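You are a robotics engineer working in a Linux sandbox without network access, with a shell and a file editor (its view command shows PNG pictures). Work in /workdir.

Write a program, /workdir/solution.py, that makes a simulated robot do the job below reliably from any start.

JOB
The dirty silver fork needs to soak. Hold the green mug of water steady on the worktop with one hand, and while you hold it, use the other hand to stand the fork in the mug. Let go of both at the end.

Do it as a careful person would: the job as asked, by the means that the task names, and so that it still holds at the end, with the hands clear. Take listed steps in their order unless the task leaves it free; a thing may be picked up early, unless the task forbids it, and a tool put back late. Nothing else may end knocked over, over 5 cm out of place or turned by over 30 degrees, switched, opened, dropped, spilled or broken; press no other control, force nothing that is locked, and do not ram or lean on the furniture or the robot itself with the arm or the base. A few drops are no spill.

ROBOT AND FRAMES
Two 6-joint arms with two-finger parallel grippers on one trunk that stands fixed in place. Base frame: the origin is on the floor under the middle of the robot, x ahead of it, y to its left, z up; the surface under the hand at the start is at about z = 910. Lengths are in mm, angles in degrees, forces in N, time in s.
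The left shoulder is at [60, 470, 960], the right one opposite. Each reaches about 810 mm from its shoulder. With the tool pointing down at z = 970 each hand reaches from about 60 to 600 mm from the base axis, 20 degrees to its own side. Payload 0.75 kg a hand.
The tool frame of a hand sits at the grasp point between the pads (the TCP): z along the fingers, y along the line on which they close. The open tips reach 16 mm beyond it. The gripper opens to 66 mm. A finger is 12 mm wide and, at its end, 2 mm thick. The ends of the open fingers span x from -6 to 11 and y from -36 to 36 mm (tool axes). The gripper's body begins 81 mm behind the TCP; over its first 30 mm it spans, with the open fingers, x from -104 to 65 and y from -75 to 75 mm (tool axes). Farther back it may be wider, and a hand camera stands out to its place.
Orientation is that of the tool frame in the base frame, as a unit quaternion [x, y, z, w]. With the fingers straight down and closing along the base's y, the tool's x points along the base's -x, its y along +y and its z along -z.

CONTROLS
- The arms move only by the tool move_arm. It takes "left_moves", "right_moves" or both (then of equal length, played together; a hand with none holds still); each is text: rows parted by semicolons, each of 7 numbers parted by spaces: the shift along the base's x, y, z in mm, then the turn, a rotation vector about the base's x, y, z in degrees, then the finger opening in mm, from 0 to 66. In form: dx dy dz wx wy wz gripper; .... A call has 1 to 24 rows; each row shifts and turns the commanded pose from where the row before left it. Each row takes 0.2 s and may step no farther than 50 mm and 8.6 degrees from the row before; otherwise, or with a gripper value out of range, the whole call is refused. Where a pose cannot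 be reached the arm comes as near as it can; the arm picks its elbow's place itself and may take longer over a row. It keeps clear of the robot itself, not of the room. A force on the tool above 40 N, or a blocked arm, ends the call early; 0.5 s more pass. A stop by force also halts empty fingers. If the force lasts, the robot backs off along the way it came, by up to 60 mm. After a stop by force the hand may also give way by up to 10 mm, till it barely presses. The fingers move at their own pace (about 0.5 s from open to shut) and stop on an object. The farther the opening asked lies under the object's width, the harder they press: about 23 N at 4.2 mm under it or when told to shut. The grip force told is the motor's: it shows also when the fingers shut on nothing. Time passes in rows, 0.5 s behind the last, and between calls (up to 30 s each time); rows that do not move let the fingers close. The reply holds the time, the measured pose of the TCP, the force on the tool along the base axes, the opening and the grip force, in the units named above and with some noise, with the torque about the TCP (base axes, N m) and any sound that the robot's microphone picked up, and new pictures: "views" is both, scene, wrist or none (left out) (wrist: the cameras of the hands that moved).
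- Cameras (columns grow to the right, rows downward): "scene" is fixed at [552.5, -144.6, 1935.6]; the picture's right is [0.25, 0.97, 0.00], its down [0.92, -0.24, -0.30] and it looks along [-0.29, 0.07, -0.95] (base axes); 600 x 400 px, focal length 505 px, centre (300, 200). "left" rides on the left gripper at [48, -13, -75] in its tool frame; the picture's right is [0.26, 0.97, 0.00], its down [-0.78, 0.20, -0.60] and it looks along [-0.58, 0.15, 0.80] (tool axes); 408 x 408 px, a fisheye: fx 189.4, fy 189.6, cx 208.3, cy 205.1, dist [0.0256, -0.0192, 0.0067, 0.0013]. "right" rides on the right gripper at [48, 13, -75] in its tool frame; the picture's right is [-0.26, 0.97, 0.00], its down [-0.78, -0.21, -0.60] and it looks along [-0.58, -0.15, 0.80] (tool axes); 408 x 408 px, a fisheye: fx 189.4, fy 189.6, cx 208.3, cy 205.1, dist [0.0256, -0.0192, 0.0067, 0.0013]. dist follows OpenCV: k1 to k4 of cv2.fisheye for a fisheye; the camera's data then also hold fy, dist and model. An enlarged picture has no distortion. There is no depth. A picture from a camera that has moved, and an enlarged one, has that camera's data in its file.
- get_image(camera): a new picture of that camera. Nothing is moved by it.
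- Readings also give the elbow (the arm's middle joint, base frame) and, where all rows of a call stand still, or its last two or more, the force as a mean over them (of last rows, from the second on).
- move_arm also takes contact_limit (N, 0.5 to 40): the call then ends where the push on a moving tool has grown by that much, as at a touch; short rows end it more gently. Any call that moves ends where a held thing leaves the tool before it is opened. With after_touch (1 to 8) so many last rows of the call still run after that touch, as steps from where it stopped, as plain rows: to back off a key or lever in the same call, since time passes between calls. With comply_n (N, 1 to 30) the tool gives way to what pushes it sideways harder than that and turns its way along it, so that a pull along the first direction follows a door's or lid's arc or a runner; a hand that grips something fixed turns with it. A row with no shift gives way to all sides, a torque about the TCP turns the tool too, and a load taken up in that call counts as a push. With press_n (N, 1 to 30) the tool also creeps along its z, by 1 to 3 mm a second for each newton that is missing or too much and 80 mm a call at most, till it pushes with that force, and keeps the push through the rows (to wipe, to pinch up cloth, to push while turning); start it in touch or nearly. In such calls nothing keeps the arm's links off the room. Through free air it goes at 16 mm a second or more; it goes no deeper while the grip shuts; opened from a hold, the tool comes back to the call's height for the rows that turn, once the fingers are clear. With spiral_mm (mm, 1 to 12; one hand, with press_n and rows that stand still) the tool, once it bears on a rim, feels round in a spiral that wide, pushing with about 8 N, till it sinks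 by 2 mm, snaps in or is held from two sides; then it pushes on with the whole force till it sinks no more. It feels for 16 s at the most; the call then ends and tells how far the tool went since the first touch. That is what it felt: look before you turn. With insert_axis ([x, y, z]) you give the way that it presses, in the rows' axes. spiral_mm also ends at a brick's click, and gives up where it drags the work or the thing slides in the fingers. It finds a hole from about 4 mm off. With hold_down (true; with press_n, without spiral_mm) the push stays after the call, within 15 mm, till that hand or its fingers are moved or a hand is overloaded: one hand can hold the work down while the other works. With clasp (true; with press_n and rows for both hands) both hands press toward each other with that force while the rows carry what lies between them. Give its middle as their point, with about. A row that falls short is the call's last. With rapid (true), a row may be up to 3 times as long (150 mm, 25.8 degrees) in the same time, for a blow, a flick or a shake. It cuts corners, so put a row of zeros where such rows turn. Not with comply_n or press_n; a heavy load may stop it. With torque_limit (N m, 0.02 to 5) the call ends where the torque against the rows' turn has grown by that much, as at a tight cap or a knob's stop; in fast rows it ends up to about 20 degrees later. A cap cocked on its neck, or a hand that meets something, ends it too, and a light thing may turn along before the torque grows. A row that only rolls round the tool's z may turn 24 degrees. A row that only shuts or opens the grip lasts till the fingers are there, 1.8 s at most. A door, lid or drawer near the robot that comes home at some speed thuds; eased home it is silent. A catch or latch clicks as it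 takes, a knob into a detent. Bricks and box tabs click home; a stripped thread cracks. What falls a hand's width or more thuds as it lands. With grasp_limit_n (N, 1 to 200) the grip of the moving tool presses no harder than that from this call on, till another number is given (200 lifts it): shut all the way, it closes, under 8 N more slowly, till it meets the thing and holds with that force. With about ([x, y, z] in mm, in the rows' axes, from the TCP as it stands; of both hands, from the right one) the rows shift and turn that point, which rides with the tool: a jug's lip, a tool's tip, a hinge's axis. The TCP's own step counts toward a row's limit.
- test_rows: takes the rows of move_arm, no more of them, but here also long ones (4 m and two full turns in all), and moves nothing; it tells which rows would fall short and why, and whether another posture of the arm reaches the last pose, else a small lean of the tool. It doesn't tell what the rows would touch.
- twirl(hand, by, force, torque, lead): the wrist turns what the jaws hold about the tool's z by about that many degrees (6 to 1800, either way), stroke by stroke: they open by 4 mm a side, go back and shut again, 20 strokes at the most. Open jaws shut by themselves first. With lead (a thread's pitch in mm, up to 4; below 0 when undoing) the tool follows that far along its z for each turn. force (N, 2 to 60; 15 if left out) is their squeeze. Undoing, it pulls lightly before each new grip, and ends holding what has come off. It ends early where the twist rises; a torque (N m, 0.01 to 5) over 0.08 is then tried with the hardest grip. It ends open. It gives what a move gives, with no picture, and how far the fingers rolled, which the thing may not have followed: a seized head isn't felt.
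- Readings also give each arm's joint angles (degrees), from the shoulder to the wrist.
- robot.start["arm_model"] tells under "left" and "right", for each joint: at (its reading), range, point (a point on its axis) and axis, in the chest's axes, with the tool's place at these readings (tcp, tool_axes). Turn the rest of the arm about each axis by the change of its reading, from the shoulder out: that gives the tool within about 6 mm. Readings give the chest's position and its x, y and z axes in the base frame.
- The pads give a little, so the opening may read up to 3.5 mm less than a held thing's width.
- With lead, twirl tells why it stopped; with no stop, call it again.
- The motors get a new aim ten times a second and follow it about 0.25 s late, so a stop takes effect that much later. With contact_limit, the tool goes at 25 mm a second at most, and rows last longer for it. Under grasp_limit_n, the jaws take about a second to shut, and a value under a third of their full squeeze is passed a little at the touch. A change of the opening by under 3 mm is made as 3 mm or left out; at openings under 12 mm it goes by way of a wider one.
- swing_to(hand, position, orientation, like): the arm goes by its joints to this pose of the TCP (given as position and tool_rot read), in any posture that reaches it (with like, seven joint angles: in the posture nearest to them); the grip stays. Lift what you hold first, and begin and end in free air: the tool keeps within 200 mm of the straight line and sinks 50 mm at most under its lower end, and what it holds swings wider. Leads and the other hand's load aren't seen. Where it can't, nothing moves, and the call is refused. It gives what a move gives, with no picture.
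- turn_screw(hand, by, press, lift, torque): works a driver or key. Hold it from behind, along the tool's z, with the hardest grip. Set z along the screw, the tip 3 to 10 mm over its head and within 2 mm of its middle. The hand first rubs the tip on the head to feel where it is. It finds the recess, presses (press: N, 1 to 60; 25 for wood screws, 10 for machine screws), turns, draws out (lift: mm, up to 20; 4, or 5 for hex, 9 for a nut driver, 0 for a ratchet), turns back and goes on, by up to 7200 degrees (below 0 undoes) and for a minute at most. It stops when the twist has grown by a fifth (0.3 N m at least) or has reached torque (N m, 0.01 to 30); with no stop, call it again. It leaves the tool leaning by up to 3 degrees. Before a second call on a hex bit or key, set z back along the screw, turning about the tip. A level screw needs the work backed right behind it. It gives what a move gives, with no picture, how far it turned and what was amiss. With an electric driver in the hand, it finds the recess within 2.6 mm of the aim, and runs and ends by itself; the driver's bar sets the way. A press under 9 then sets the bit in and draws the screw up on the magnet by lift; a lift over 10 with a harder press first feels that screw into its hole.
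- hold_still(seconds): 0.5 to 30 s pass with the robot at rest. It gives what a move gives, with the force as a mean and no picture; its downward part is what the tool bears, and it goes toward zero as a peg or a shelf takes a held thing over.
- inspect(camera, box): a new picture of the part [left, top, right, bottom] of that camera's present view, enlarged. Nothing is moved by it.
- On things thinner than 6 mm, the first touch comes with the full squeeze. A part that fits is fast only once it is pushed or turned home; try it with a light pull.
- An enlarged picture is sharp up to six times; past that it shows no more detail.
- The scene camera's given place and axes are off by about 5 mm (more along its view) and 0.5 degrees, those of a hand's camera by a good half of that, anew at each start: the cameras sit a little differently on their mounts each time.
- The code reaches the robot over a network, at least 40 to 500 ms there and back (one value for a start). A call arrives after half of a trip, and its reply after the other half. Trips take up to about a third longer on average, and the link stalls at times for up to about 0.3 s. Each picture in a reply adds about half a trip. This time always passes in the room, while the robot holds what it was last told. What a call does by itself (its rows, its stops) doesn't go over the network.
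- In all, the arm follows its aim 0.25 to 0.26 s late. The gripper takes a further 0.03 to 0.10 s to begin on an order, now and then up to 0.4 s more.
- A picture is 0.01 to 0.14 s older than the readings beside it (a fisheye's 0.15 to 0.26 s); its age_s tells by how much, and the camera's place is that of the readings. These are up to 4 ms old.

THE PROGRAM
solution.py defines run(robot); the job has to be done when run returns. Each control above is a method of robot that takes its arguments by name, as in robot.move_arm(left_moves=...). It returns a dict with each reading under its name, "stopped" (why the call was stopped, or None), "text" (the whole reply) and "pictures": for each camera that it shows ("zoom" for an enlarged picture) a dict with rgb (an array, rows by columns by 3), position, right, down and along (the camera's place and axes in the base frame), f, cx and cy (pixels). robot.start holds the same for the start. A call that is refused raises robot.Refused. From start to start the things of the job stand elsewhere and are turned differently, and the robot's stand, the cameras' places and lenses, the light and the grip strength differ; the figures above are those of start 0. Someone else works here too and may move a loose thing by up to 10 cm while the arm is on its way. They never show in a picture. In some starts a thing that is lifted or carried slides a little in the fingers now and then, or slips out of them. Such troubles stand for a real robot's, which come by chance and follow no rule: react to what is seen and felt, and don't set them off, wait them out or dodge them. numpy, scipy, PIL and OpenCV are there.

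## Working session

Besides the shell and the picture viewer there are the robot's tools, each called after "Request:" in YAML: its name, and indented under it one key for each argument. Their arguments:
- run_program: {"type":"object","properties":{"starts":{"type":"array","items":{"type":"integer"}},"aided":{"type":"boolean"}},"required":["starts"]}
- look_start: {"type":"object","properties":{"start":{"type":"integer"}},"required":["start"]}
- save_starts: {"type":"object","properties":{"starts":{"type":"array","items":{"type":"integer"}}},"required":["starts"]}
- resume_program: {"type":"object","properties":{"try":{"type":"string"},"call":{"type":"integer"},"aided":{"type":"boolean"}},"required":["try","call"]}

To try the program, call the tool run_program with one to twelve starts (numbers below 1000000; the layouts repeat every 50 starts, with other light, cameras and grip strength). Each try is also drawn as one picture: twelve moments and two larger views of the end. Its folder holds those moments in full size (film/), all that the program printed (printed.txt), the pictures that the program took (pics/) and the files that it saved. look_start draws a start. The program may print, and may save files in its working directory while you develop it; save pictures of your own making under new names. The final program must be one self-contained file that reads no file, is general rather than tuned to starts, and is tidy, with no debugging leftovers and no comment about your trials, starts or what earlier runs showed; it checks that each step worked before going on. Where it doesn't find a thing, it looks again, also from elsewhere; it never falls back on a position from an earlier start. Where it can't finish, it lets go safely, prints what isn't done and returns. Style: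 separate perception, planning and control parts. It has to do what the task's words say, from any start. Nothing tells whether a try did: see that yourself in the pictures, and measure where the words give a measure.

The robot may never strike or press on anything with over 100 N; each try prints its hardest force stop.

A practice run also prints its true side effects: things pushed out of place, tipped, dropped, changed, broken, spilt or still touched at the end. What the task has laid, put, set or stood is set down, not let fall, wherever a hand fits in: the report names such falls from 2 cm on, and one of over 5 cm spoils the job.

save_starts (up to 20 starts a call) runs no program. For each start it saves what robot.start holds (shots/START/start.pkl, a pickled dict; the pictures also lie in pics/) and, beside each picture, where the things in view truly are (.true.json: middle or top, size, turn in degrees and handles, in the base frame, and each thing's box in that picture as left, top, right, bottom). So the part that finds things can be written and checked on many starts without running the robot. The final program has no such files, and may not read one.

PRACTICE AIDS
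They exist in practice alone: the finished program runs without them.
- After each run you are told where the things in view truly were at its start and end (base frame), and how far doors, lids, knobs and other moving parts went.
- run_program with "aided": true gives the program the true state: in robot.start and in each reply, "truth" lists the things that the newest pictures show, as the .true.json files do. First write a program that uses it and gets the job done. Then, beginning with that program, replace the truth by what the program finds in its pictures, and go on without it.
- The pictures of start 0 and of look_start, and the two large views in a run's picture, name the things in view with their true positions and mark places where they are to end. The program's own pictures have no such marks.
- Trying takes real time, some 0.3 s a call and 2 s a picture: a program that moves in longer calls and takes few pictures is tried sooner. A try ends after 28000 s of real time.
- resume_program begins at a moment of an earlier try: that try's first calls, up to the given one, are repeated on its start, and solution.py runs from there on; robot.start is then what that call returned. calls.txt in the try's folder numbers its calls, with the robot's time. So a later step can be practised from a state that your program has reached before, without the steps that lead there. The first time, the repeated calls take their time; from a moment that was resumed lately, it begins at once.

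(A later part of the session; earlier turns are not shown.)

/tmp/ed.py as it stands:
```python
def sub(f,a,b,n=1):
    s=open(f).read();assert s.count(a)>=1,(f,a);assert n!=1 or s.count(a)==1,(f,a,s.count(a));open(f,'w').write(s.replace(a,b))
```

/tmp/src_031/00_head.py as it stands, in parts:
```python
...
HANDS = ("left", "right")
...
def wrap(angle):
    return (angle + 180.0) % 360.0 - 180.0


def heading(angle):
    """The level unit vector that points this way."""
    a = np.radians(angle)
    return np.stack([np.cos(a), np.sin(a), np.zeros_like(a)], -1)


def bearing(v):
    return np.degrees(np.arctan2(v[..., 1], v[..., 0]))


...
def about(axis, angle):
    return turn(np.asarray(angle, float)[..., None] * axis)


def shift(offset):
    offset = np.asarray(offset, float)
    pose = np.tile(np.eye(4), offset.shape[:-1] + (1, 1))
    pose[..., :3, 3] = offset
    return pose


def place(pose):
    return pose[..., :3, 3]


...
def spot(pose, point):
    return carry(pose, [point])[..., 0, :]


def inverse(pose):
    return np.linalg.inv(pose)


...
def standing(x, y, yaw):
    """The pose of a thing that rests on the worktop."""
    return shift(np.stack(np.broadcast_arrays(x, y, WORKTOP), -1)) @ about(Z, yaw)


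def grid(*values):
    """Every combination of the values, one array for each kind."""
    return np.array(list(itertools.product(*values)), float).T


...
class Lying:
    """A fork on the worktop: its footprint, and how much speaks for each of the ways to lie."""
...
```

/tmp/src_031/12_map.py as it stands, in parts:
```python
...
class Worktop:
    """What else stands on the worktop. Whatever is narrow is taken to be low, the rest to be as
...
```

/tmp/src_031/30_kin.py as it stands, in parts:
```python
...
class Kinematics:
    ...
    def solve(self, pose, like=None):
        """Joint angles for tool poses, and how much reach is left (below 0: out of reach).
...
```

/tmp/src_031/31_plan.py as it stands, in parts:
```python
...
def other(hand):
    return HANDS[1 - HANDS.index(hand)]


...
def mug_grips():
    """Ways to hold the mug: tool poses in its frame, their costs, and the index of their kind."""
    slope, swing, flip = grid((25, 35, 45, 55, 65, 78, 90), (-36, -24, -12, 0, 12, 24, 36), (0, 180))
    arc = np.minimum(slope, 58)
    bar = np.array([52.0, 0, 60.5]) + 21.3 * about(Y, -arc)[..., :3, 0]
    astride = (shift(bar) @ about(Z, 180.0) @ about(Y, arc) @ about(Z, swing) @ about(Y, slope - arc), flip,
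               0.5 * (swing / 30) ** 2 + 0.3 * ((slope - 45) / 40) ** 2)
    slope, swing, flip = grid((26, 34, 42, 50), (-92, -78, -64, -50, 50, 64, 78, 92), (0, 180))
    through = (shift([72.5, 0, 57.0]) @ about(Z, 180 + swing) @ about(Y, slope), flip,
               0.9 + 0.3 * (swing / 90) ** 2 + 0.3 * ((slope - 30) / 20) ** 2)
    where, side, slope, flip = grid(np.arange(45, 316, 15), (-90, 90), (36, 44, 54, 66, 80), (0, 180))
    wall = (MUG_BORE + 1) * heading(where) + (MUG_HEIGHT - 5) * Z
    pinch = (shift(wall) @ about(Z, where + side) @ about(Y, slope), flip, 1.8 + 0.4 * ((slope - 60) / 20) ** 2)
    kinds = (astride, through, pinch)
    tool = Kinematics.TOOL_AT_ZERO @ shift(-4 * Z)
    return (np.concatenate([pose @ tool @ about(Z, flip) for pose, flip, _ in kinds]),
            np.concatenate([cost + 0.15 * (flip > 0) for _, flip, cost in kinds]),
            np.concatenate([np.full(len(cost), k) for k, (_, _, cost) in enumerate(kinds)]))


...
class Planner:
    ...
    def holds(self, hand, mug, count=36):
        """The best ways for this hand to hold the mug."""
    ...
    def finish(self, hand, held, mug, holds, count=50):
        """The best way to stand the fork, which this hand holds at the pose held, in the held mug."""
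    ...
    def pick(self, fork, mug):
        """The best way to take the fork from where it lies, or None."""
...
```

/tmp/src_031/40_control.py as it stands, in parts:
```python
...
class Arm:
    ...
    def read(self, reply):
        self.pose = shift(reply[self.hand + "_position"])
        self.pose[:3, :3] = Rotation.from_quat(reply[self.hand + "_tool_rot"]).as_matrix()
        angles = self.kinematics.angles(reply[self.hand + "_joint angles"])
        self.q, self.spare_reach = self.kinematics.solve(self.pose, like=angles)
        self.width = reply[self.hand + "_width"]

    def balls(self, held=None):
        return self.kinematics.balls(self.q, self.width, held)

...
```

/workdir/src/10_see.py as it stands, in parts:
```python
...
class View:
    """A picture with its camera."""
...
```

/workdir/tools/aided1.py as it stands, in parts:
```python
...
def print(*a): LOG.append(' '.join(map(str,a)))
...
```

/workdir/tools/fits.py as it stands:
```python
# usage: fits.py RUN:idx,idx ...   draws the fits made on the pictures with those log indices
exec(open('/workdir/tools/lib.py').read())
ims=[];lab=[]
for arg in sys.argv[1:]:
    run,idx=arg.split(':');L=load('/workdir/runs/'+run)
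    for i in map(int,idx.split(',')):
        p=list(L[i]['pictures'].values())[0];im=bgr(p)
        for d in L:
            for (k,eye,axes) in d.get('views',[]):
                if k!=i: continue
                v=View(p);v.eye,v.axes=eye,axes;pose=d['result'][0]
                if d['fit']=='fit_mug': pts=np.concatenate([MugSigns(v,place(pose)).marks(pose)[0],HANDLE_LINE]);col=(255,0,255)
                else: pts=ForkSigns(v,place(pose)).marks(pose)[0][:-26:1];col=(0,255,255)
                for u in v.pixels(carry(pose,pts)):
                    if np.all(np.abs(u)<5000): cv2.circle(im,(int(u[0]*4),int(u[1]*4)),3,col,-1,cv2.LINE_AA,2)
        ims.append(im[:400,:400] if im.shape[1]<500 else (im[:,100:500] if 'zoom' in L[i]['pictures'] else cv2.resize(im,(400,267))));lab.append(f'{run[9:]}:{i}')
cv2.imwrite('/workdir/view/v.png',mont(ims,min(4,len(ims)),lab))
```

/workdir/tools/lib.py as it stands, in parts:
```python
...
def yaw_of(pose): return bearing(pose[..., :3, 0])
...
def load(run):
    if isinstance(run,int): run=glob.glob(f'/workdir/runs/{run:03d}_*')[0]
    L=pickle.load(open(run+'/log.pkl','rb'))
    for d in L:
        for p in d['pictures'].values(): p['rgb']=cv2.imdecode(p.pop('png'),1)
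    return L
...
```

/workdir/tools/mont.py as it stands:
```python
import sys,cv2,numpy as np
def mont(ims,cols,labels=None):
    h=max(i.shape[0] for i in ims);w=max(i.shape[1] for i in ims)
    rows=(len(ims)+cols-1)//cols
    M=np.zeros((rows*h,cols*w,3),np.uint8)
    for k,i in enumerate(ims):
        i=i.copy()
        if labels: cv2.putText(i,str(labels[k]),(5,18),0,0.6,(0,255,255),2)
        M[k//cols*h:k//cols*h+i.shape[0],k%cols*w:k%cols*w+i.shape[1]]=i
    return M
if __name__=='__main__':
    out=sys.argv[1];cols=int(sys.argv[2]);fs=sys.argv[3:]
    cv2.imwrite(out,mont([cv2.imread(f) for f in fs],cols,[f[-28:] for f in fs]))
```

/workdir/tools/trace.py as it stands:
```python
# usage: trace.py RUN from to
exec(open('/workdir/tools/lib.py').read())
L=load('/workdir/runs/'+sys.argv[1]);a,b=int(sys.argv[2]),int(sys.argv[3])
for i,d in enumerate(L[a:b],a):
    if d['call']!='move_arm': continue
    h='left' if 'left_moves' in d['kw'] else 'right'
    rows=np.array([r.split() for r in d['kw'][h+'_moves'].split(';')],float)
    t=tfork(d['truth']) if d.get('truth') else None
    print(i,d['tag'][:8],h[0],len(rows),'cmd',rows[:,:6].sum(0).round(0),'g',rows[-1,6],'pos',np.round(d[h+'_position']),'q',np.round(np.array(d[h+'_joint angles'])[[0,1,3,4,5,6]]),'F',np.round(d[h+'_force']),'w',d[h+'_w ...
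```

View /workdir/view/v.png

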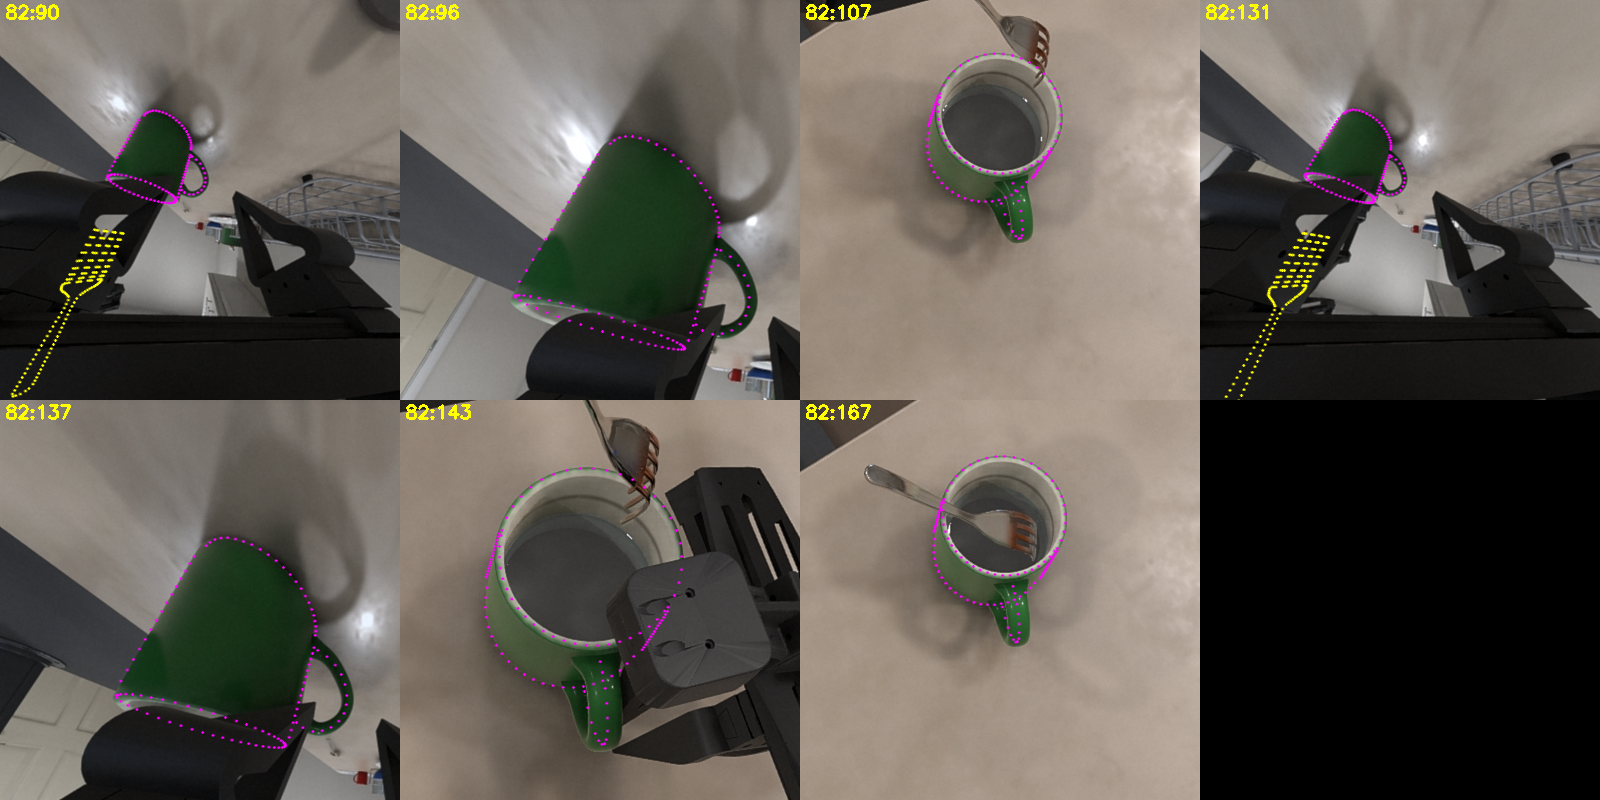

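```bash
cd /workdir && cat > /tmp/q2.py <<'EOF'
exec(open('/workdir/tools/lib.py').read())
import os
rows=[]
for run in sorted(glob.glob('/workdir/runs/0*')):
    if not os.path.exists(run+'/log.pkl') or int(run.split('/')[-1][:3])<int(sys.argv[1]): continue
    L=pickle.load(open(run+'/log.pkl','rb'))
    for i in [i for i,d in enumerate(L) if d['tag']=='hold_mug' and d['call']=='move_arm' and 'grasp_limit_n' in d['kw']]:
        h='left' if 'left_moves' in L[i]['kw'] else 'right'
        P=lambda d:shift(d[h+'_position'])@np.block([[Rotation.from_quat(d[h+'_tool_rot']).as_matrix(),np.zeros((3,1))],[np.zeros((1,3)),1]])
        prev=[d for d in L[:i] if d['call']=='move_arm'][-1]
        near=[d for d in L[:i] if d.get('fit')=='fit_mug'][-1]['result'][0]
        def mug(d):
            m=[t for t in d.get('truth') or [] if t['name']=='dirty mug' and t['centre'][2]<961.5 and t['size'][2]<100]
            return m[0] if m else None
        m0=[mug(d) for d in L[:i] if mug(d)];m1=[mug(d) for d in L[i:] if mug(d)]
        if not(m0 and m1): continue
        ax=lambda m:np.array(m['centre'])-18.8*heading(m['yaw'])
        T=inverse(near)@P(prev);c=spot(T,4*Z);zz=T[:3,2]
        op=prev[h+'_width'];kind='H' if op>40 else ('T' if c[2]<75 else 'W')
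        d=ax(m1[0])-ax(m0[-1]);e=ax(m1[-1])-ax(m0[-1])
        rows.append((kind,'%s %s %s w%4.1f at %s slope %2d swing %4d cam %d | moved %4.1f y%3d | end %4.1f y%3d'%(kind,run[14:].ljust(12),h[0],L[i][h+'_width'],c.round(0),-np.degrees(np.arcsin(zz[2])),wrap(bearing(zz)-180),T[2,0]<0,np.linalg.norm(d[:2]),wrap(m1[0]['yaw']-m0[-1]['yaw']),np.linalg.norm(e[:2]),wrap(m1[-1]['yaw']-m0[-1]['yaw']))))
for k,r in sorted(rows): print(r)
EOF
python3 /tmp/q2.py 23
```

```text
H 023_start28  r w13.2 at [67.  1. 77.] slope 39 swing  -32 cam 1 | moved  2.0 y  0 | end  2.2 y  0
H 023_start30  l w13.8 at [62. -0. 79.] slope 65 swing   66 cam 1 | moved  0.7 y -2 | end  3.8 y -2
H 023_start31  l w14.5 at [64.  1. 77.] slope 62 swing   26 cam 0 | moved  0.4 y  2 | end  0.7 y  1
H 023_start33  l w13.9 at [67.  2. 76.] slope 44 swing    0 cam 1 | moved  1.1 y  1 | end  0.9 y  1
H 023_start34  l w11.8 at [67.  0. 73.] slope 45 swing    0 cam 1 | moved  0.0 y  0 | end  0.0 y  0
H 023_start35  l w11.9 at [66. -0. 77.] slope 44 swing    0 cam 1 | moved  0.8 y  2 | end  1.8 y  1
H 023_start37  l w13.8 at [67. -2. 75.] slope 45 swing    0 cam 1 | moved  0.5 y -2 | end  2.6 y -3
H 023_start38  l w12.2 at [68. -1. 74.] slope 44 swing    0 cam 1 | moved  1.9 y -1 | end  1.1 y -1
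H 023_start39  l w13.9 at [66.  1. 75.] slope 44 swing    0 cam 1 | moved  1.4 y  0 | end  3.2 y  0
H 026_start29  r w13.9 at [69.  2. 75.] slope 35 swing    0 cam 1 | moved  0.7 y -1 | end  0.7 y -1
H 026_start31  l w14.5 at [62. -1. 80.] slope 62 swing   26 cam 0 | moved  0.3 y  1 | end  1.1 y  1
H 026_start37  l w12.0 at [64.  1. 76.] slope 44 swing    0 cam 1 | moved  0.0 y  0 | end  0.0 y  0
H 027_start29  r w13.9 at [66.  0. 78.] slope 44 swing    0 cam 1 | moved  0.0 y  0 | end  0.0 y  0
H 028_start52  l w16.2 at [62. -1. 76.] slope 59 swing  -99 cam 1 | moved  1.0 y  3 | end 22.2 y  3
H 028_start57  l w14.3 at [62.  0. 77.] slope 74 swing   43 cam 0 | moved  1.0 y  0 | end  0.0 y  0
H 028_start60  r w14.1 at [71. -2. 71.] slope 25 swing    0 cam 1 | moved  1.3 y -3 | end  1.2 y -3
H 028_start63  l w13.9 at [65. -3. 78.] slope 48 swing   38 cam 1 | moved  1.1 y -4 | end  1.1 y -4
H 028_start65  l w13.3 at [70.  1. 67.] slope 24 swing    0 cam 1 | moved  0.4 y  2 | end  1.0 y  2
H 028_start69  l w14.8 at [67. -3. 78.] slope 39 swing   33 cam 1 | moved  5.7 y  0 | end  4.5 y  0
H 028_start73  l w14.3 at [63.  1. 78.] slope 53 swing   19 cam 1 | moved  0.0 y  0 | end  0.0 y  0
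H 028_start75  l w14.6 at [65. -2. 80.] slope 59 swing  100 cam 1 | moved  1.0 y -6 | end  1.1 y -7
H 028_start81  l w15.0 at [62. -1. 81.] slope 61 swing   27 cam 1 | moved  1.0 y  0 | end  1.6 y  2
H 029_start102 r w14.1 at [69. -0. 73.] slope 20 swing  -38 cam 1 | moved  0.0 y  0 | end  0.0 y  0
H 029_start115 l w13.9 at [66. -0. 74.] slope 44 swing    0 cam 1 | moved  0.1 y  3 | end  1.0 y  2
H 029_start152 l w15.8 at [64.  3. 81.] slope 58 swing -100 cam 1 | moved  1.0 y  3 | end 37.5 y  5
H 029_start152 r w13.1 at [72.  2. 70.] slope 20 swing  -38 cam 1 | moved  0.0 y  0 | end  1.0 y  0
H 029_start51  r w13.3 at [69. -3. 72.] slope 33 swing   14 cam 1 | moved  0.3 y -1 | end  0.3 y -1
H 029_start53  l w13.9 at [63.  1. 80.] slope 54 swing    0 cam 1 | moved  0.7 y  1 | end  0.7 y  1
H 029_start54  l w14.4 at [67. -1. 73.] slope 43 swing   17 cam 1 | moved  0.7 y -2 | end  0.7 y -2
H 029_start55  r w12.7 at [67. -0. 73.] slope 31 swing  -28 cam 1 | moved  0.3 y  1 | end  0.3 y  1
H 029_start56  l w12.5 at [66. -1. 76.] slope 44 swing    0 cam 1 | moved  1.0 y  0 | end  1.4 y  0
H 029_start58  l w13.3 at [67. -0. 72.] slope 34 swing  -14 cam 1 | moved  0.0 y  0 | end  1.0 y  0
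H 029_start59  l w14.4 at [67. -1. 75.] slope 43 swing  -16 cam 1 | moved  1.1 y -1 | end  0.8 y -2
H 030_start61  l w13.8 at [64.  1. 76.] slope 55 swing    0 cam 1 | moved  1.0 y  0 | end  1.0 y  0
H 030_start62  l w15.2 at [60.  1. 75.] slope 73 swing   43 cam 0 | moved  8.8 y  3 | end  8.0 y  3
H 030_start64  r w11.8 at [66.  1. 79.] slope 44 swing    0 cam 1 | moved  0.7 y  1 | end  0.7 y  1
H 030_start66  l w13.7 at [62. -1. 78.] slope 48 swing   61 cam 1 | moved  0.7 y -1 | end  1.4 y -1
H 030_start67  r w12.8 at [71. -3. 70.] slope 24 swing  -13 cam 1 | moved  0.9 y -4 | end  1.8 y -4
H 030_start68  r w14.0 at [68.  0. 74.] slope 34 swing    0 cam 1 | moved  1.0 y  0 | end  0.3 y -1
H 030_start70  l w14.0 at [68.  3. 78.] slope 45 swing    0 cam 1 | moved  0.3 y  1 | end  0.3 y  1
H 030_start71  l w15.7 at [64. -2. 77.] slope 48 swing   61 cam 1 | moved  1.3 y -4 | end  1.3 y -4
H 030_start72  l w13.5 at [62.  1. 76.] slope 41 swing   51 cam 1 | moved  1.3 y  2 | end  1.2 y  1
H 030_start76  l w14.4 at [64. -0. 79.] slope 48 swing   61 cam 1 | moved  1.0 y  0 | end  0.4 y -2
H 030_start77  l w14.4 at [70. -0. 70.] slope 34 swing  -14 cam 1 | moved  0.7 y  1 | end  0.7 y  1
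H 031_start60  r w14.6 at [70. -0. 71.] slope 34 swing  -14 cam 1 | moved  1.3 y -3 | end  2.2 y -3
H 031_start66  l w14.0 at [61. -3. 81.] slope 47 swing   61 cam 1 | moved  2.5 y -2 | end  1.7 y -1
H 031_start72  l w13.9 at [62. -1. 75.] slope 41 swing   51 cam 1 | moved  1.4 y  3 | end  1.7 y  2
H 031_start77  l w13.1 at [69.  1. 70.] slope 34 swing  -14 cam 1 | moved  0.7 y  1 | end  1.2 y  1
H 031_start78  r w13.9 at [64. -1. 77.] slope 40 swing  -32 cam 1 | moved  2.5 y -1 | end  1.3 y -1
H 031_start79  r w11.8 at [68. -2. 76.] slope 45 swing    0 cam 1 | moved  0.7 y -1 | end  0.7 y -1
H 031_start80  l w15.8 at [62. -3. 78.] slope 65 swing   66 cam 1 | moved  1.4 y -4 | end  1.4 y -4
H 031_start83  l w12.4 at [66.  0. 77.] slope 44 swing    0 cam 1 | moved  1.4 y  0 | end  1.0 y  0
H 031_start84  l w13.9 at [71. -3. 72.] slope 35 swing    0 cam 1 | moved  0.5 y -2 | end  0.5 y -2
H 031_start85  l w14.5 at [70. -1. 72.] slope 34 swing  -14 cam 1 | moved  1.2 y  1 | end  0.0 y  0
H 031_start86  l w14.5 at [62.  1. 78.] slope 62 swing   26 cam 1 | moved  0.3 y -1 | end  0.3 y -1
T 023_start25  l w10.0 at [74. -1. 57.] slope 34 swing   92 cam 1 | moved  5.3 y -4 | end  2.4 y  1
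T 023_start36  l w 0.0 at [73.  0. 56.] slope 41 swing   92 cam 1 | moved  4.6 y -7 | end  2.5 y -1
T 028_start50  r w11.5 at [71.  1. 59.] slope 25 swing  -77 cam 1 | moved  2.2 y  1 | end  2.9 y  1
T 029_start102 l w11.6 at [72.  1. 55.] slope 33 swing  -77 cam 1 | moved  2.3 y  3 | end 35.9 y  3
T 030_start74  l w13.5 at [73.  2. 58.] slope 33 swing  -64 cam 1 | moved  2.4 y  2 | end  2.3 y  1
T 031_start82  l w 0.6 at [72. -2. 59.] slope 49 swing   92 cam 1 | moved  4.8 y -4 | end 17.8 y -6
T 031_start82  l w 9.6 at [72. -1. 56.] slope 50 swing   91 cam 1 | moved  6.7 y -1 | end  2.8 y  2
W 023_start36  l w 6.4 at [-19.  32.  91.] slope 54 swing   30 cam 1 | moved  2.4 y  3 | end  2.4 y  3
W 028_start52  l w 5.4 at [-32.  10.  92.] slope 53 swing -105 cam 1 | moved  2.1 y -2 | end  1.2 y -2
```

```bash
cd /workdir && cat > /tmp/mkcases.py <<'EOF'
exec(open('/workdir/tools/lib.py').read())
import os,re
C={}
for run in sorted(glob.glob('/workdir/runs/0*')):
    if not os.path.exists(run+'/log.pkl') or int(run.split('/')[-1][:3])<23: continue
    s=int(re.findall(r'start(\d+)',run)[0])
    C[s%50]=run
out={}
for s,run in sorted(C.items()):
    L=load(run)
    if 'arm_model' not in L[0]: print('skip',run);continue
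    i=[k for k,d in enumerate(L) if 'survey' in d][0]
    g=[d for d in L[:i] if d['call']=='get_image'][-3:]
    views=[View(list(d['pictures'].values())[0]) for d in g]
    pl=Planner(L[0]);mug,fork=L[i]['survey']
    robot=np.concatenate([pl.arms[h].balls(pl.arms[h].solve(g[-1]['poses'][h])[0],66) for h in HANDS])
    w=Worktop(views,robot,mug,fork)
    out[s]=dict(start={k:L[0][k] for k in('arm_model','chest position')},w=w.__dict__,mug=mug,fork=fork)
pickle.dump(out,open('/tmp/cases.pkl','wb'));print(sorted(out))
EOF
python3 /tmp/mkcases.py
cat > tools/plans.py <<'EOF'
exec(open('/workdir/tools/lib.py').read())
C=pickle.load(open('/tmp/cases.pkl','rb'))
sel=[int(a) for a in sys.argv[1:]] or sorted(C)
for s in sel:
    c=C[s];pl=Planner(c['start']);pl.worktop=Worktop.__new__(Worktop);pl.worktop.__dict__=c['w'];mug=c['mug']
    fork=Lying(standing(*place(c['fork'])[:2],yaw_of(c['fork'])))
    p=pl.pick(fork,mug)
    if p is None: print(s,None);continue
    if p.lay_at is not None: p2=pl.pick(Lying(p.lay_at),mug)
    else: p2=p
    f=pl.finish(p2.hand,inverse(p2.grip),mug,pl.holds(other(p2.hand),mug))
    z=f.hold[:3,2]
    print(s,'%.1f'%p.cost,p2.hand[0],'L' if p.lay_at is not None else ' ','%.1f'%f.cost,'HTW'[f.kind],'slope %d swing %d'%(-np.degrees(np.arcsin(z[2])),wrap(bearing(z)-180)))
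EOF
time python3 tools/plans.py > /tmp/plans_a.txt; cat > /tmp/e2.py <<'EOF'
exec(open('/tmp/ed.py').read())
sub('src/31_plan.py','''grid((26, 34, 42, 50), (-92, -78, -64, -50, 50, 64, 78, 92), (0, 180))
    through = (shift([72.5, 0, 57.0]) @ about(Z, 180 + swing) @ about(Y, slope), flip,
               0.9 + 0.3 * (swing / 90) ** 2 + 0.3 * ((slope - 30) / 20) ** 2)''','''grid((28, 33, 38, 43), (-92, -78, -64, -50, 50, 64, 78, 92), (0, 180))
    through = (shift([72.5, 0, 52.0]) @ about(Z, 180 + swing) @ about(Y, slope), flip,
               0.9 + 0.3 * (swing / 90) ** 2 + 0.5 * ((slope - 28) / 15) ** 2)''')
EOF
python3 /tmp/e2.py;  python3 tools/plans.py > /tmp/plans_b.txt; paste /tmp/plans_a.txt /tmp/plans_b.txt | column -t -s$'\t'
```

```text
[0, 1, 2, 3, 4, 5, 6, 7, 8, 9, 10, 11, 12, 13, 14, 15, 16, 17, 18, 19, 20, 21, 22, 23, 24, 25, 26, 27, 28, 29, 30, 31, 32, 33, 34, 35, 36, 37, 38, 39]
real	1m21.404s
user	1m16.536s
sys	0m2.558s
bash: column: command not found
```

```bash
cd /workdir && paste /tmp/plans_a.txt /tmp/plans_b.txt | awk -F'\t' '{printf "%-40s %s\n",$1,($1==$2?"":$2)}'
```

```text
0 2.1 l   2.1 T slope 26 swing -78       0 2.3 l   2.2 T slope 28 swing -78
1 2.4 r L 0.1 H slope 45 swing 0         
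2 10.4 r L 7.7 W slope 53 swing -165     
3 0.1 r   0.1 H slope 55 swing 0         
4 0.1 r   0.1 H slope 43 swing 16        
5 1.0 l   0.4 H slope 40 swing -32       
6 0.1 r   0.1 H slope 45 swing 0         
7 4.8 r   4.8 H slope 73 swing 44        
8 1.7 r   0.6 H slope 34 swing -14       
9 1.2 r   0.9 H slope 22 swing -26       
10 5.3 l L 0.1 H slope 34 swing -14      
11 0.1 r   0.1 H slope 55 swing 0        
12 2.9 r L 1.1 H slope 56 swing 46       
13 2.0 r   2.0 H slope 48 swing 37       
14 1.8 l L 0.0 H slope 45 swing 0        
15 5.1 r L 2.3 H slope 35 swing 0        
16 1.4 r   1.4 H slope 48 swing 61       
17 2.8 l L 0.6 H slope 24 swing -13      
18 3.3 l L 0.1 H slope 35 swing 0        
19 3.1 r L 0.6 H slope 40 swing 32       
20 0.1 r   0.1 H slope 45 swing 0        
21 1.4 r   1.4 H slope 48 swing 61       
22 2.8 r L 0.8 H slope 41 swing 51       
23 0.2 r   0.2 H slope 53 swing 20       
24 2.4 r   1.5 T slope 34 swing -63      24 2.5 r   1.6 T slope 33 swing -63
25 4.1 r L 2.2 H slope 59 swing 99       
26 1.2 r   1.2 H slope 48 swing 61       
27 1.8 r   1.5 H slope 24 swing -13      
28 2.6 l L 0.4 H slope 40 swing -32      
29 4.8 r   3.9 W slope 44 swing -135     29 4.9 l L 0.3 H slope 35 swing 0
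30 3.8 r L 1.8 H slope 65 swing 66       
31 0.4 r   0.4 H slope 62 swing 26       
32 2.5 l   2.5 T slope 26 swing -92      32 2.8 l   2.8 T slope 28 swing -92
33 0.1 r   0.1 H slope 45 swing 0        
34 2.9 r L 0.1 H slope 35 swing 0        
35 2.3 r   1.7 H slope 34 swing -14      
36 1.8 r   1.8 H slope 62 swing 26       
37 2.7 r L 0.5 H slope 45 swing 0        
38 0.4 r   0.3 H slope 45 swing 0        
39 0.1 r   0.1 H slope 45 swing 0        
```

```bash
cd /workdir; cut -c1-200 runs/031_start79/log.txt | head -48
```

```text
    mug [6] [5, 53, 0, 0, 0, -96] 0.7 1.13  
    fork [8] [-1, 6, 0, 0, 0, 1] 0.59 0.56 0.0  
    mug [3] [0, -1, 0, 0, 0, 0] 0.38 1.07  
    mug [4] [8, 1, 0, 0, 0, 0] 0.44 0.19  
    mug [5] [-41, -60, 0, 0, 0, 5] 0.15 0.06  
survey fork(537 -157 910 y80) lie0 mug(485 81 910 y-96) front 248.0 | F 529 -152 921 y81 t0 z910 M 478 87 y-97
pick 4.8 right  x-52 pitch 60 cant -9 cam -1
    fork [16] [-21, -1, -21, 1, -1, 4] 0.53 0.19 0.0  
    fork [19] [-1, 13, -12, -1, -1, 1] 0.58 0.31 0.0  
    touch True moved [  5.   2. -10.   1.  -3.  -0.] above limit 21 w 34.1
!! take_fork the fingers have missed the fork | F 543 -153 921 y82 t0 z910 M 478 87 y-97
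    mug [35] [5, 53, 0, 0, 0, -96] 0.71 1.12  
    fork [37] [1, 1, 0, 0, 0, 0] 0.58 0.55 0.0  
    mug [32] [0, -1, 0, 0, 0, 0] 0.39 1.06  
    mug [33] [8, 0, 0, 0, 0, -1] 0.43 0.2  
    mug [34] [-39, -57, 0, 0, 0, 5] 0.15 0.06  
survey fork(558 -159 910 y87) lie0 mug(485 81 910 y-96) front 248.0 | F 549 -154 921 y87 t0 z910 M 478 87 y-97
pick 8.2 right lay(320 -120 910 y-100) x-25 pitch 90 cant -18 cam -1
draw_out [ -1. -22.  -0.]
    fork [45] [-4, -8, -7, -2, 0, 4] 0.61 0.21 0.0  
    fork [49] [-3, 5, -7, -2, 0, -2] 0.61 0.5 0.0  
    touch True moved [ 1.  1. -4.  0. -1.  0.] above limit 28 w 33.8
    held_fork [57] [3, 4, -7, 2, 7, -1] 0.54 0.46  
take_fork w 7.8 | F 548 -175 961 y88 t2 z949 M 478 87 y-97
!! stop right 59 stopped in row 1 (right hand): the held thing left the tool; the commanded pose is now the q [ 33.  31.  63. -13.  73. 125.]
!! lay_fork the fork slipped out of the fingers | F 527 -180 921 y106 t0 z910 M 478 87 y-97
    mug [65] [5, 53, 0, 0, 0, -96] 0.7 1.13  
    fork [67] [0, 7, 0, 0, 0, -2] 0.68 0.59 0.0  
    mug [62] [0, -1, 0, 0, 0, 0] 0.39 1.06  
    mug [63] [8, 1, 0, 0, 0, 0] 0.43 0.24  
    mug [64] [-38, -54, 0, 0, 0, 5] 0.14 0.04  
survey fork(537 -185 910 y105) lie0 mug(485 81 910 y-96) front 248.0 | F 527 -180 921 y106 t0 z910 M 478 87 y-97
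pick 5.1 right lay(350 -120 910 y-80) x3 pitch 105 cant -17 cam 1
draw_out [-6. 21.  0.]
    fork [74] [3, -4, -3, -4, 0, 3] 0.68 0.14 0.0  
    fork [77] [-3, 7, -1, -1, -1, -1] 0.63 0.26 0.0  
    touch True moved [-0.  0.  0. -0. -0.  0.] above limit 31 w 34.1
    held_fork [85] [4, -2, -4, 1, 1, 2] 0.52 0.07  
take_fork w 6.5 | F 523 -155 964 y108 t0 z953 M 478 87 y-97
    touch True moved [  0.  -0. -26.   1.  -1.  -0.] above limit 20 w 2.2
lay_fork | F 344 -118 919 y-79 t99 z900 M 478 87 y-97
    mug [101] [5, 53, 0, 0, 0, -96] 0.71 1.12  
    fork [103] [5, 0, 10, 25, -96, -1] 0.49 0.26 3.0  
    mug [98] [0, -1, 0, 0, 0, 0] 0.39 1.06  
    mug [99] [8, 1, 0, 0, 0, -1] 0.43 0.29  
    mug [100] [-39, -57, 0, 0, 0, 5] 0.15 0.03  
survey fork(362 -119 919 y-76) lie3 mug(485 81 910 y-96) front 248.0 | F 344 -118 919 y-79 t99 z900 M 478 87 y-97
pick 0.1 left  x-52 pitch 60 cant 0 cam -1
```

```bash
cd /workdir && python3 tools/trace.py 031_start79 10 34 | cut -c1-190; python3 tools/fits.py 031_start79:8,16,19,45,49,74,77; cut -c1-200 runs/031_start79/log.txt | tail -n +49
```

```text
14 take_for r 24 cmd [ 191.  199. -227.   68.   75.  -83.] g 66.0 pos [ 510. -240. 1012.] q [ 19.  13.  89.  26.  55. 104.] F [ 0. -0.  5.] w 66.0  
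15 take_for r 3 cmd [ -1.  -0. -32.  -1.   4.   0.] g 66.0 pos [ 509. -240.  978.] q [ 19.  16.  90.  26.  55. 104.] F [ 3. -0.  6.] w 66.0  
18 take_for r 7 cmd [ -3.  24. -42.   2.  -1.   4.] g 34.0 pos [ 506. -217.  936.] q [21. 20. 93. 32. 48. 96.] F [2. 0. 6.] w 34.1  
21 take_for r 4 cmd [-1.  8. -9. -0. -1.  1.] g 34.0 pos [ 504. -209.  926.] q [22. 21. 94. 32. 47. 95.] F [-5. -3.  2.] w 34.1  
22 take_for r 3 cmd [ 8. -0. 23.  1. -3. -0.] g 34.0 pos [ 508. -209.  928.] q [22. 21. 93. 32. 47. 95.] F [-0.  1. -6.] w 34.1  
23 take_for r 8 cmd [0. 0. 0. 0. 0. 0.] g 34.0 pos [ 512. -208.  926.] q [22. 21. 94. 34. 44. 92.] F [5. 2. 5.] w 34.1  P
24 take_for r 8 cmd [0. 0. 0. 0. 0. 0.] g 34.0 pos [ 513. -208.  919.] q [22. 22. 95. 35. 42. 90.] F [ 2. -0.  9.] w 34.1  P
25 take_for r 8 cmd [0. 0. 0. 0. 0. 0.] g 34.0 pos [ 513. -208.  919.] q [22. 22. 95. 35. 42. 90.] F [2. 1. 9.] w 34.1  P
26 take_for r 4 cmd [0. 0. 0. 0. 0. 0.] g 0.0 pos [ 513. -208.  915.] q [22. 22. 95. 35. 42. 90.] F [ 2. -1.  9.] w 0.0  P
27  r 3 cmd [0. 0. 0. 0. 0. 0.] g 34.0 pos [ 520. -211.  919.] q [21. 22. 95. 36. 40. 90.] F [8. 1. 8.] w 32.5  
28  r 8 cmd [-10.  -5.  73.  -0.   2.   1.] g 34.0 pos [ 501. -214.  960.] q [21. 18. 91. 30. 53. 98.] F [ -1.   1. -10.] w 34.1  
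29  r 4 cmd [ 7. -3.  4.  1. -0. -2.] g 34.0 pos [ 506. -217.  964.] q [21. 18. 90. 30. 53. 99.] F [ 0. -0. -6.] w 34.1  
30 survey r 24 cmd [-177. -218.  246.  -62.  -76.   74.] g 66.0 pos [ 339. -433. 1231.] q [-12. -32.  96.  28.  81. -28.] F [9. 0. 9.] w 66.0  
31 survey r 3 cmd [-15.  -5.   4.  -5.  -3.   4.] g 66.0 pos [ 324. -439. 1237.] q [-13. -34.  96.  27.  83. -35.] F [ 8. -1.  7.] w 66.0  
    fork [111] [-7, -9, -19, -1, 1, -1] 0.6 0.43 3.0  
    fork [114] [-2, -1, -8, 0, 0, 0] 0.59 0.42 3.0  
    touch True moved [ 0. -1. -5. -2. -1. -0.] above limit 26 w 33.8
    held_fork [122] [-3, -11, 1, -4, -1, -6] 0.69 0.41  
take_fork w 2.2 | F 344 -120 960 y-78 t90 z947 M 478 87 y-97
    mug [125] [5, 53, 0, 0, 0, -96] 0.7 1.08  
find_mug_again (485 81 910 y-96) | F 344 -120 960 y-78 t90 z947 M 478 87 y-97
finish 0.0 H facing 15
    held_fork [129] [1, -6, 0, -1, -1, -4] 0.57 0.41  
    mug [133] [0, 0, 0, 0, 0, 0] 0.71 1.12  
    mug [136] [-11, 4, -16, -5, -3, 1] 0.34 0.4  
    mug [139] [-14, 0, -27, -5, -1, 3] 0.41 0.64  
    mug [141] [0, 0, 0, 0, 0, 0] 0.72 1.09  
    raised_fork [133, 136, 139] [6, 6, 1, -1, 0, 1] [0.36, 0.38, 0.49] [0.68, 0.08, 0.23] tips [ 496.   90. 1040.] | F 464 88 1136 y14 t80 z1038 M 478 87 y-97
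approach_mug err [6. 6. 1.]
    mug [145] [2, 5, 1, -2, 0, -1] 0.45 0.6  
    mug [150] [0, 0, 0, 0, 0, -1] 0.73 0.73  
hold_mug w 11.8 | F 464 88 1136 y14 t80 z1038 M 477 87 y-98
    touch False moved [ -1.   1. -42.  -0.  -0.  -0.] above limit -6 w 2.2
    touch True moved [ -0.  -1. -20.  -0.   0.  -0.] above limit 30 w 1.9
lower_fork 
    mug [168] [5, 53, 0, 0, 0, -98] 0.67 1.08  
find_mug_again (484 81 910 y-98) | F 452 82 998 y11 t60 z908 M 477 87 y-98
    mug [170] [0, 0, 0, 0, 0, 1] 0.68 1.11  
    standing_fork [170] [] [0.52] [0.07]  | F 452 82 998 y11 t60 z908 M 477 87 y-98
check_end | F 452 82 998 y11 t60 z908 M 477 87 y-98
calls 173 real 394 clock 263.5
```

View /workdir/view/v.png

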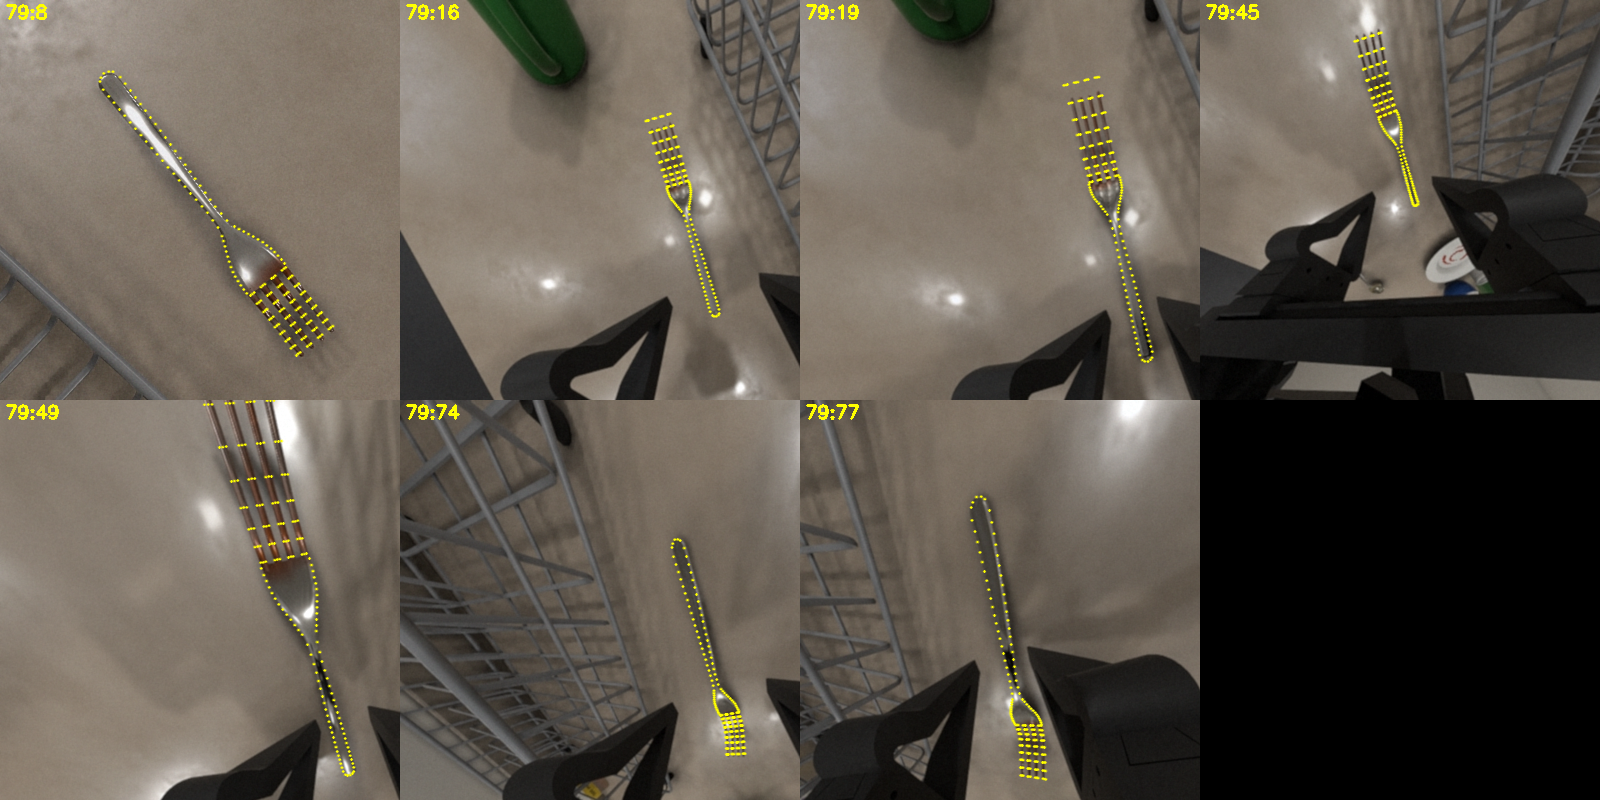

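```bash
cd /workdir && cat > /tmp/sl.py <<'EOF'
exec(open('/workdir/tools/lib.py').read())
import os
n=0
for run in sorted(glob.glob('/workdir/runs/0*')):
    if not os.path.exists(run+'/log.pkl') or int(run.split('/')[-1][:3])<18: continue
    L=pickle.load(open(run+'/log.pkl','rb'));n+=1;s=''
    for i,d in enumerate(L):
        if d.get('stopped') and 'left the tool' in d['stopped']:
            h='left' if 'left_moves' in d['kw'] else 'right'
            g=[e for e in L[:i] if e['call']=='move_arm' and 'grasp_limit_n' in e['kw'] and e['tag']=='take_fork']
            if not g: continue
            g=g[-1];dd=np.subtract(d[h+'_position'],g[h+'_position'])
            s+=' [%s %.0fs xy%d z%d]'%(d['tag'][:5],d['clock']-g['clock'],np.hypot(*dd[:2]),dd[2])
    if s: print(run[14:],s)
print(n)
EOF
python3 /tmp/sl.py
```

```text
020_start22  [take_ 5s xy2 z35] [ 8s xy67 z87] [take_ 5s xy2 z39] [ 8s xy24 z236]
023_start29  [lay_f 6s xy2 z156]
023_start30  [take_ 3s xy4 z34] [lay_f 8s xy52 z85] [ 7s xy42 z79]
023_start35  [take_ 2s xy0 z39]
023_start39  [take_ 2s xy1 z37]
028_start63  [ 9s xy65 z105] [take_ 5s xy1 z40]
028_start75  [take_ 3s xy2 z25] [take_ 2s xy1 z35] [take_ 3s xy1 z37]
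029_start55  [take_ 3s xy4 z32] [ 9s xy28 z124]
029_start58  [ 7s xy50 z48]
030_start68  [take_ 3s xy2 z22] [take_ 3s xy2 z36]
030_start72  [take_ 3s xy1 z41]
031_start72  [take_ 3s xy3 z15] [lay_f 5s xy57 z89]
031_start77  [ 7s xy77 z121]
031_start78  [lay_f 6s xy34 z110]
031_start79  [lay_f 6s xy20 z45]
031_start82  [take_ 3s xy2 z36]
031_start85  [take_ 3s xy2 z9]
98
```

```bash
cd /workdir && cat > tools/forceT.py <<'EOF'
_mg=mug_grips
def mug_grips():
    g,c,k=_mg();slope=-np.degrees(np.arcsin(g[:,2,2]))
    return g,np.where(k==1,c-1.2*((slope-28)/15)**2-0.5,c+2.0),k
EOF
cat tools/build.sh; tools/build.sh tools/forceT.py tools/dev.py tools/devrun.py && python3 -c "import ast;ast.parse(open('/workdir/solution.py').read())"
```

```text
#!/bin/bash
cd /workdir; cat src/*.py "$@" > solution.py
```

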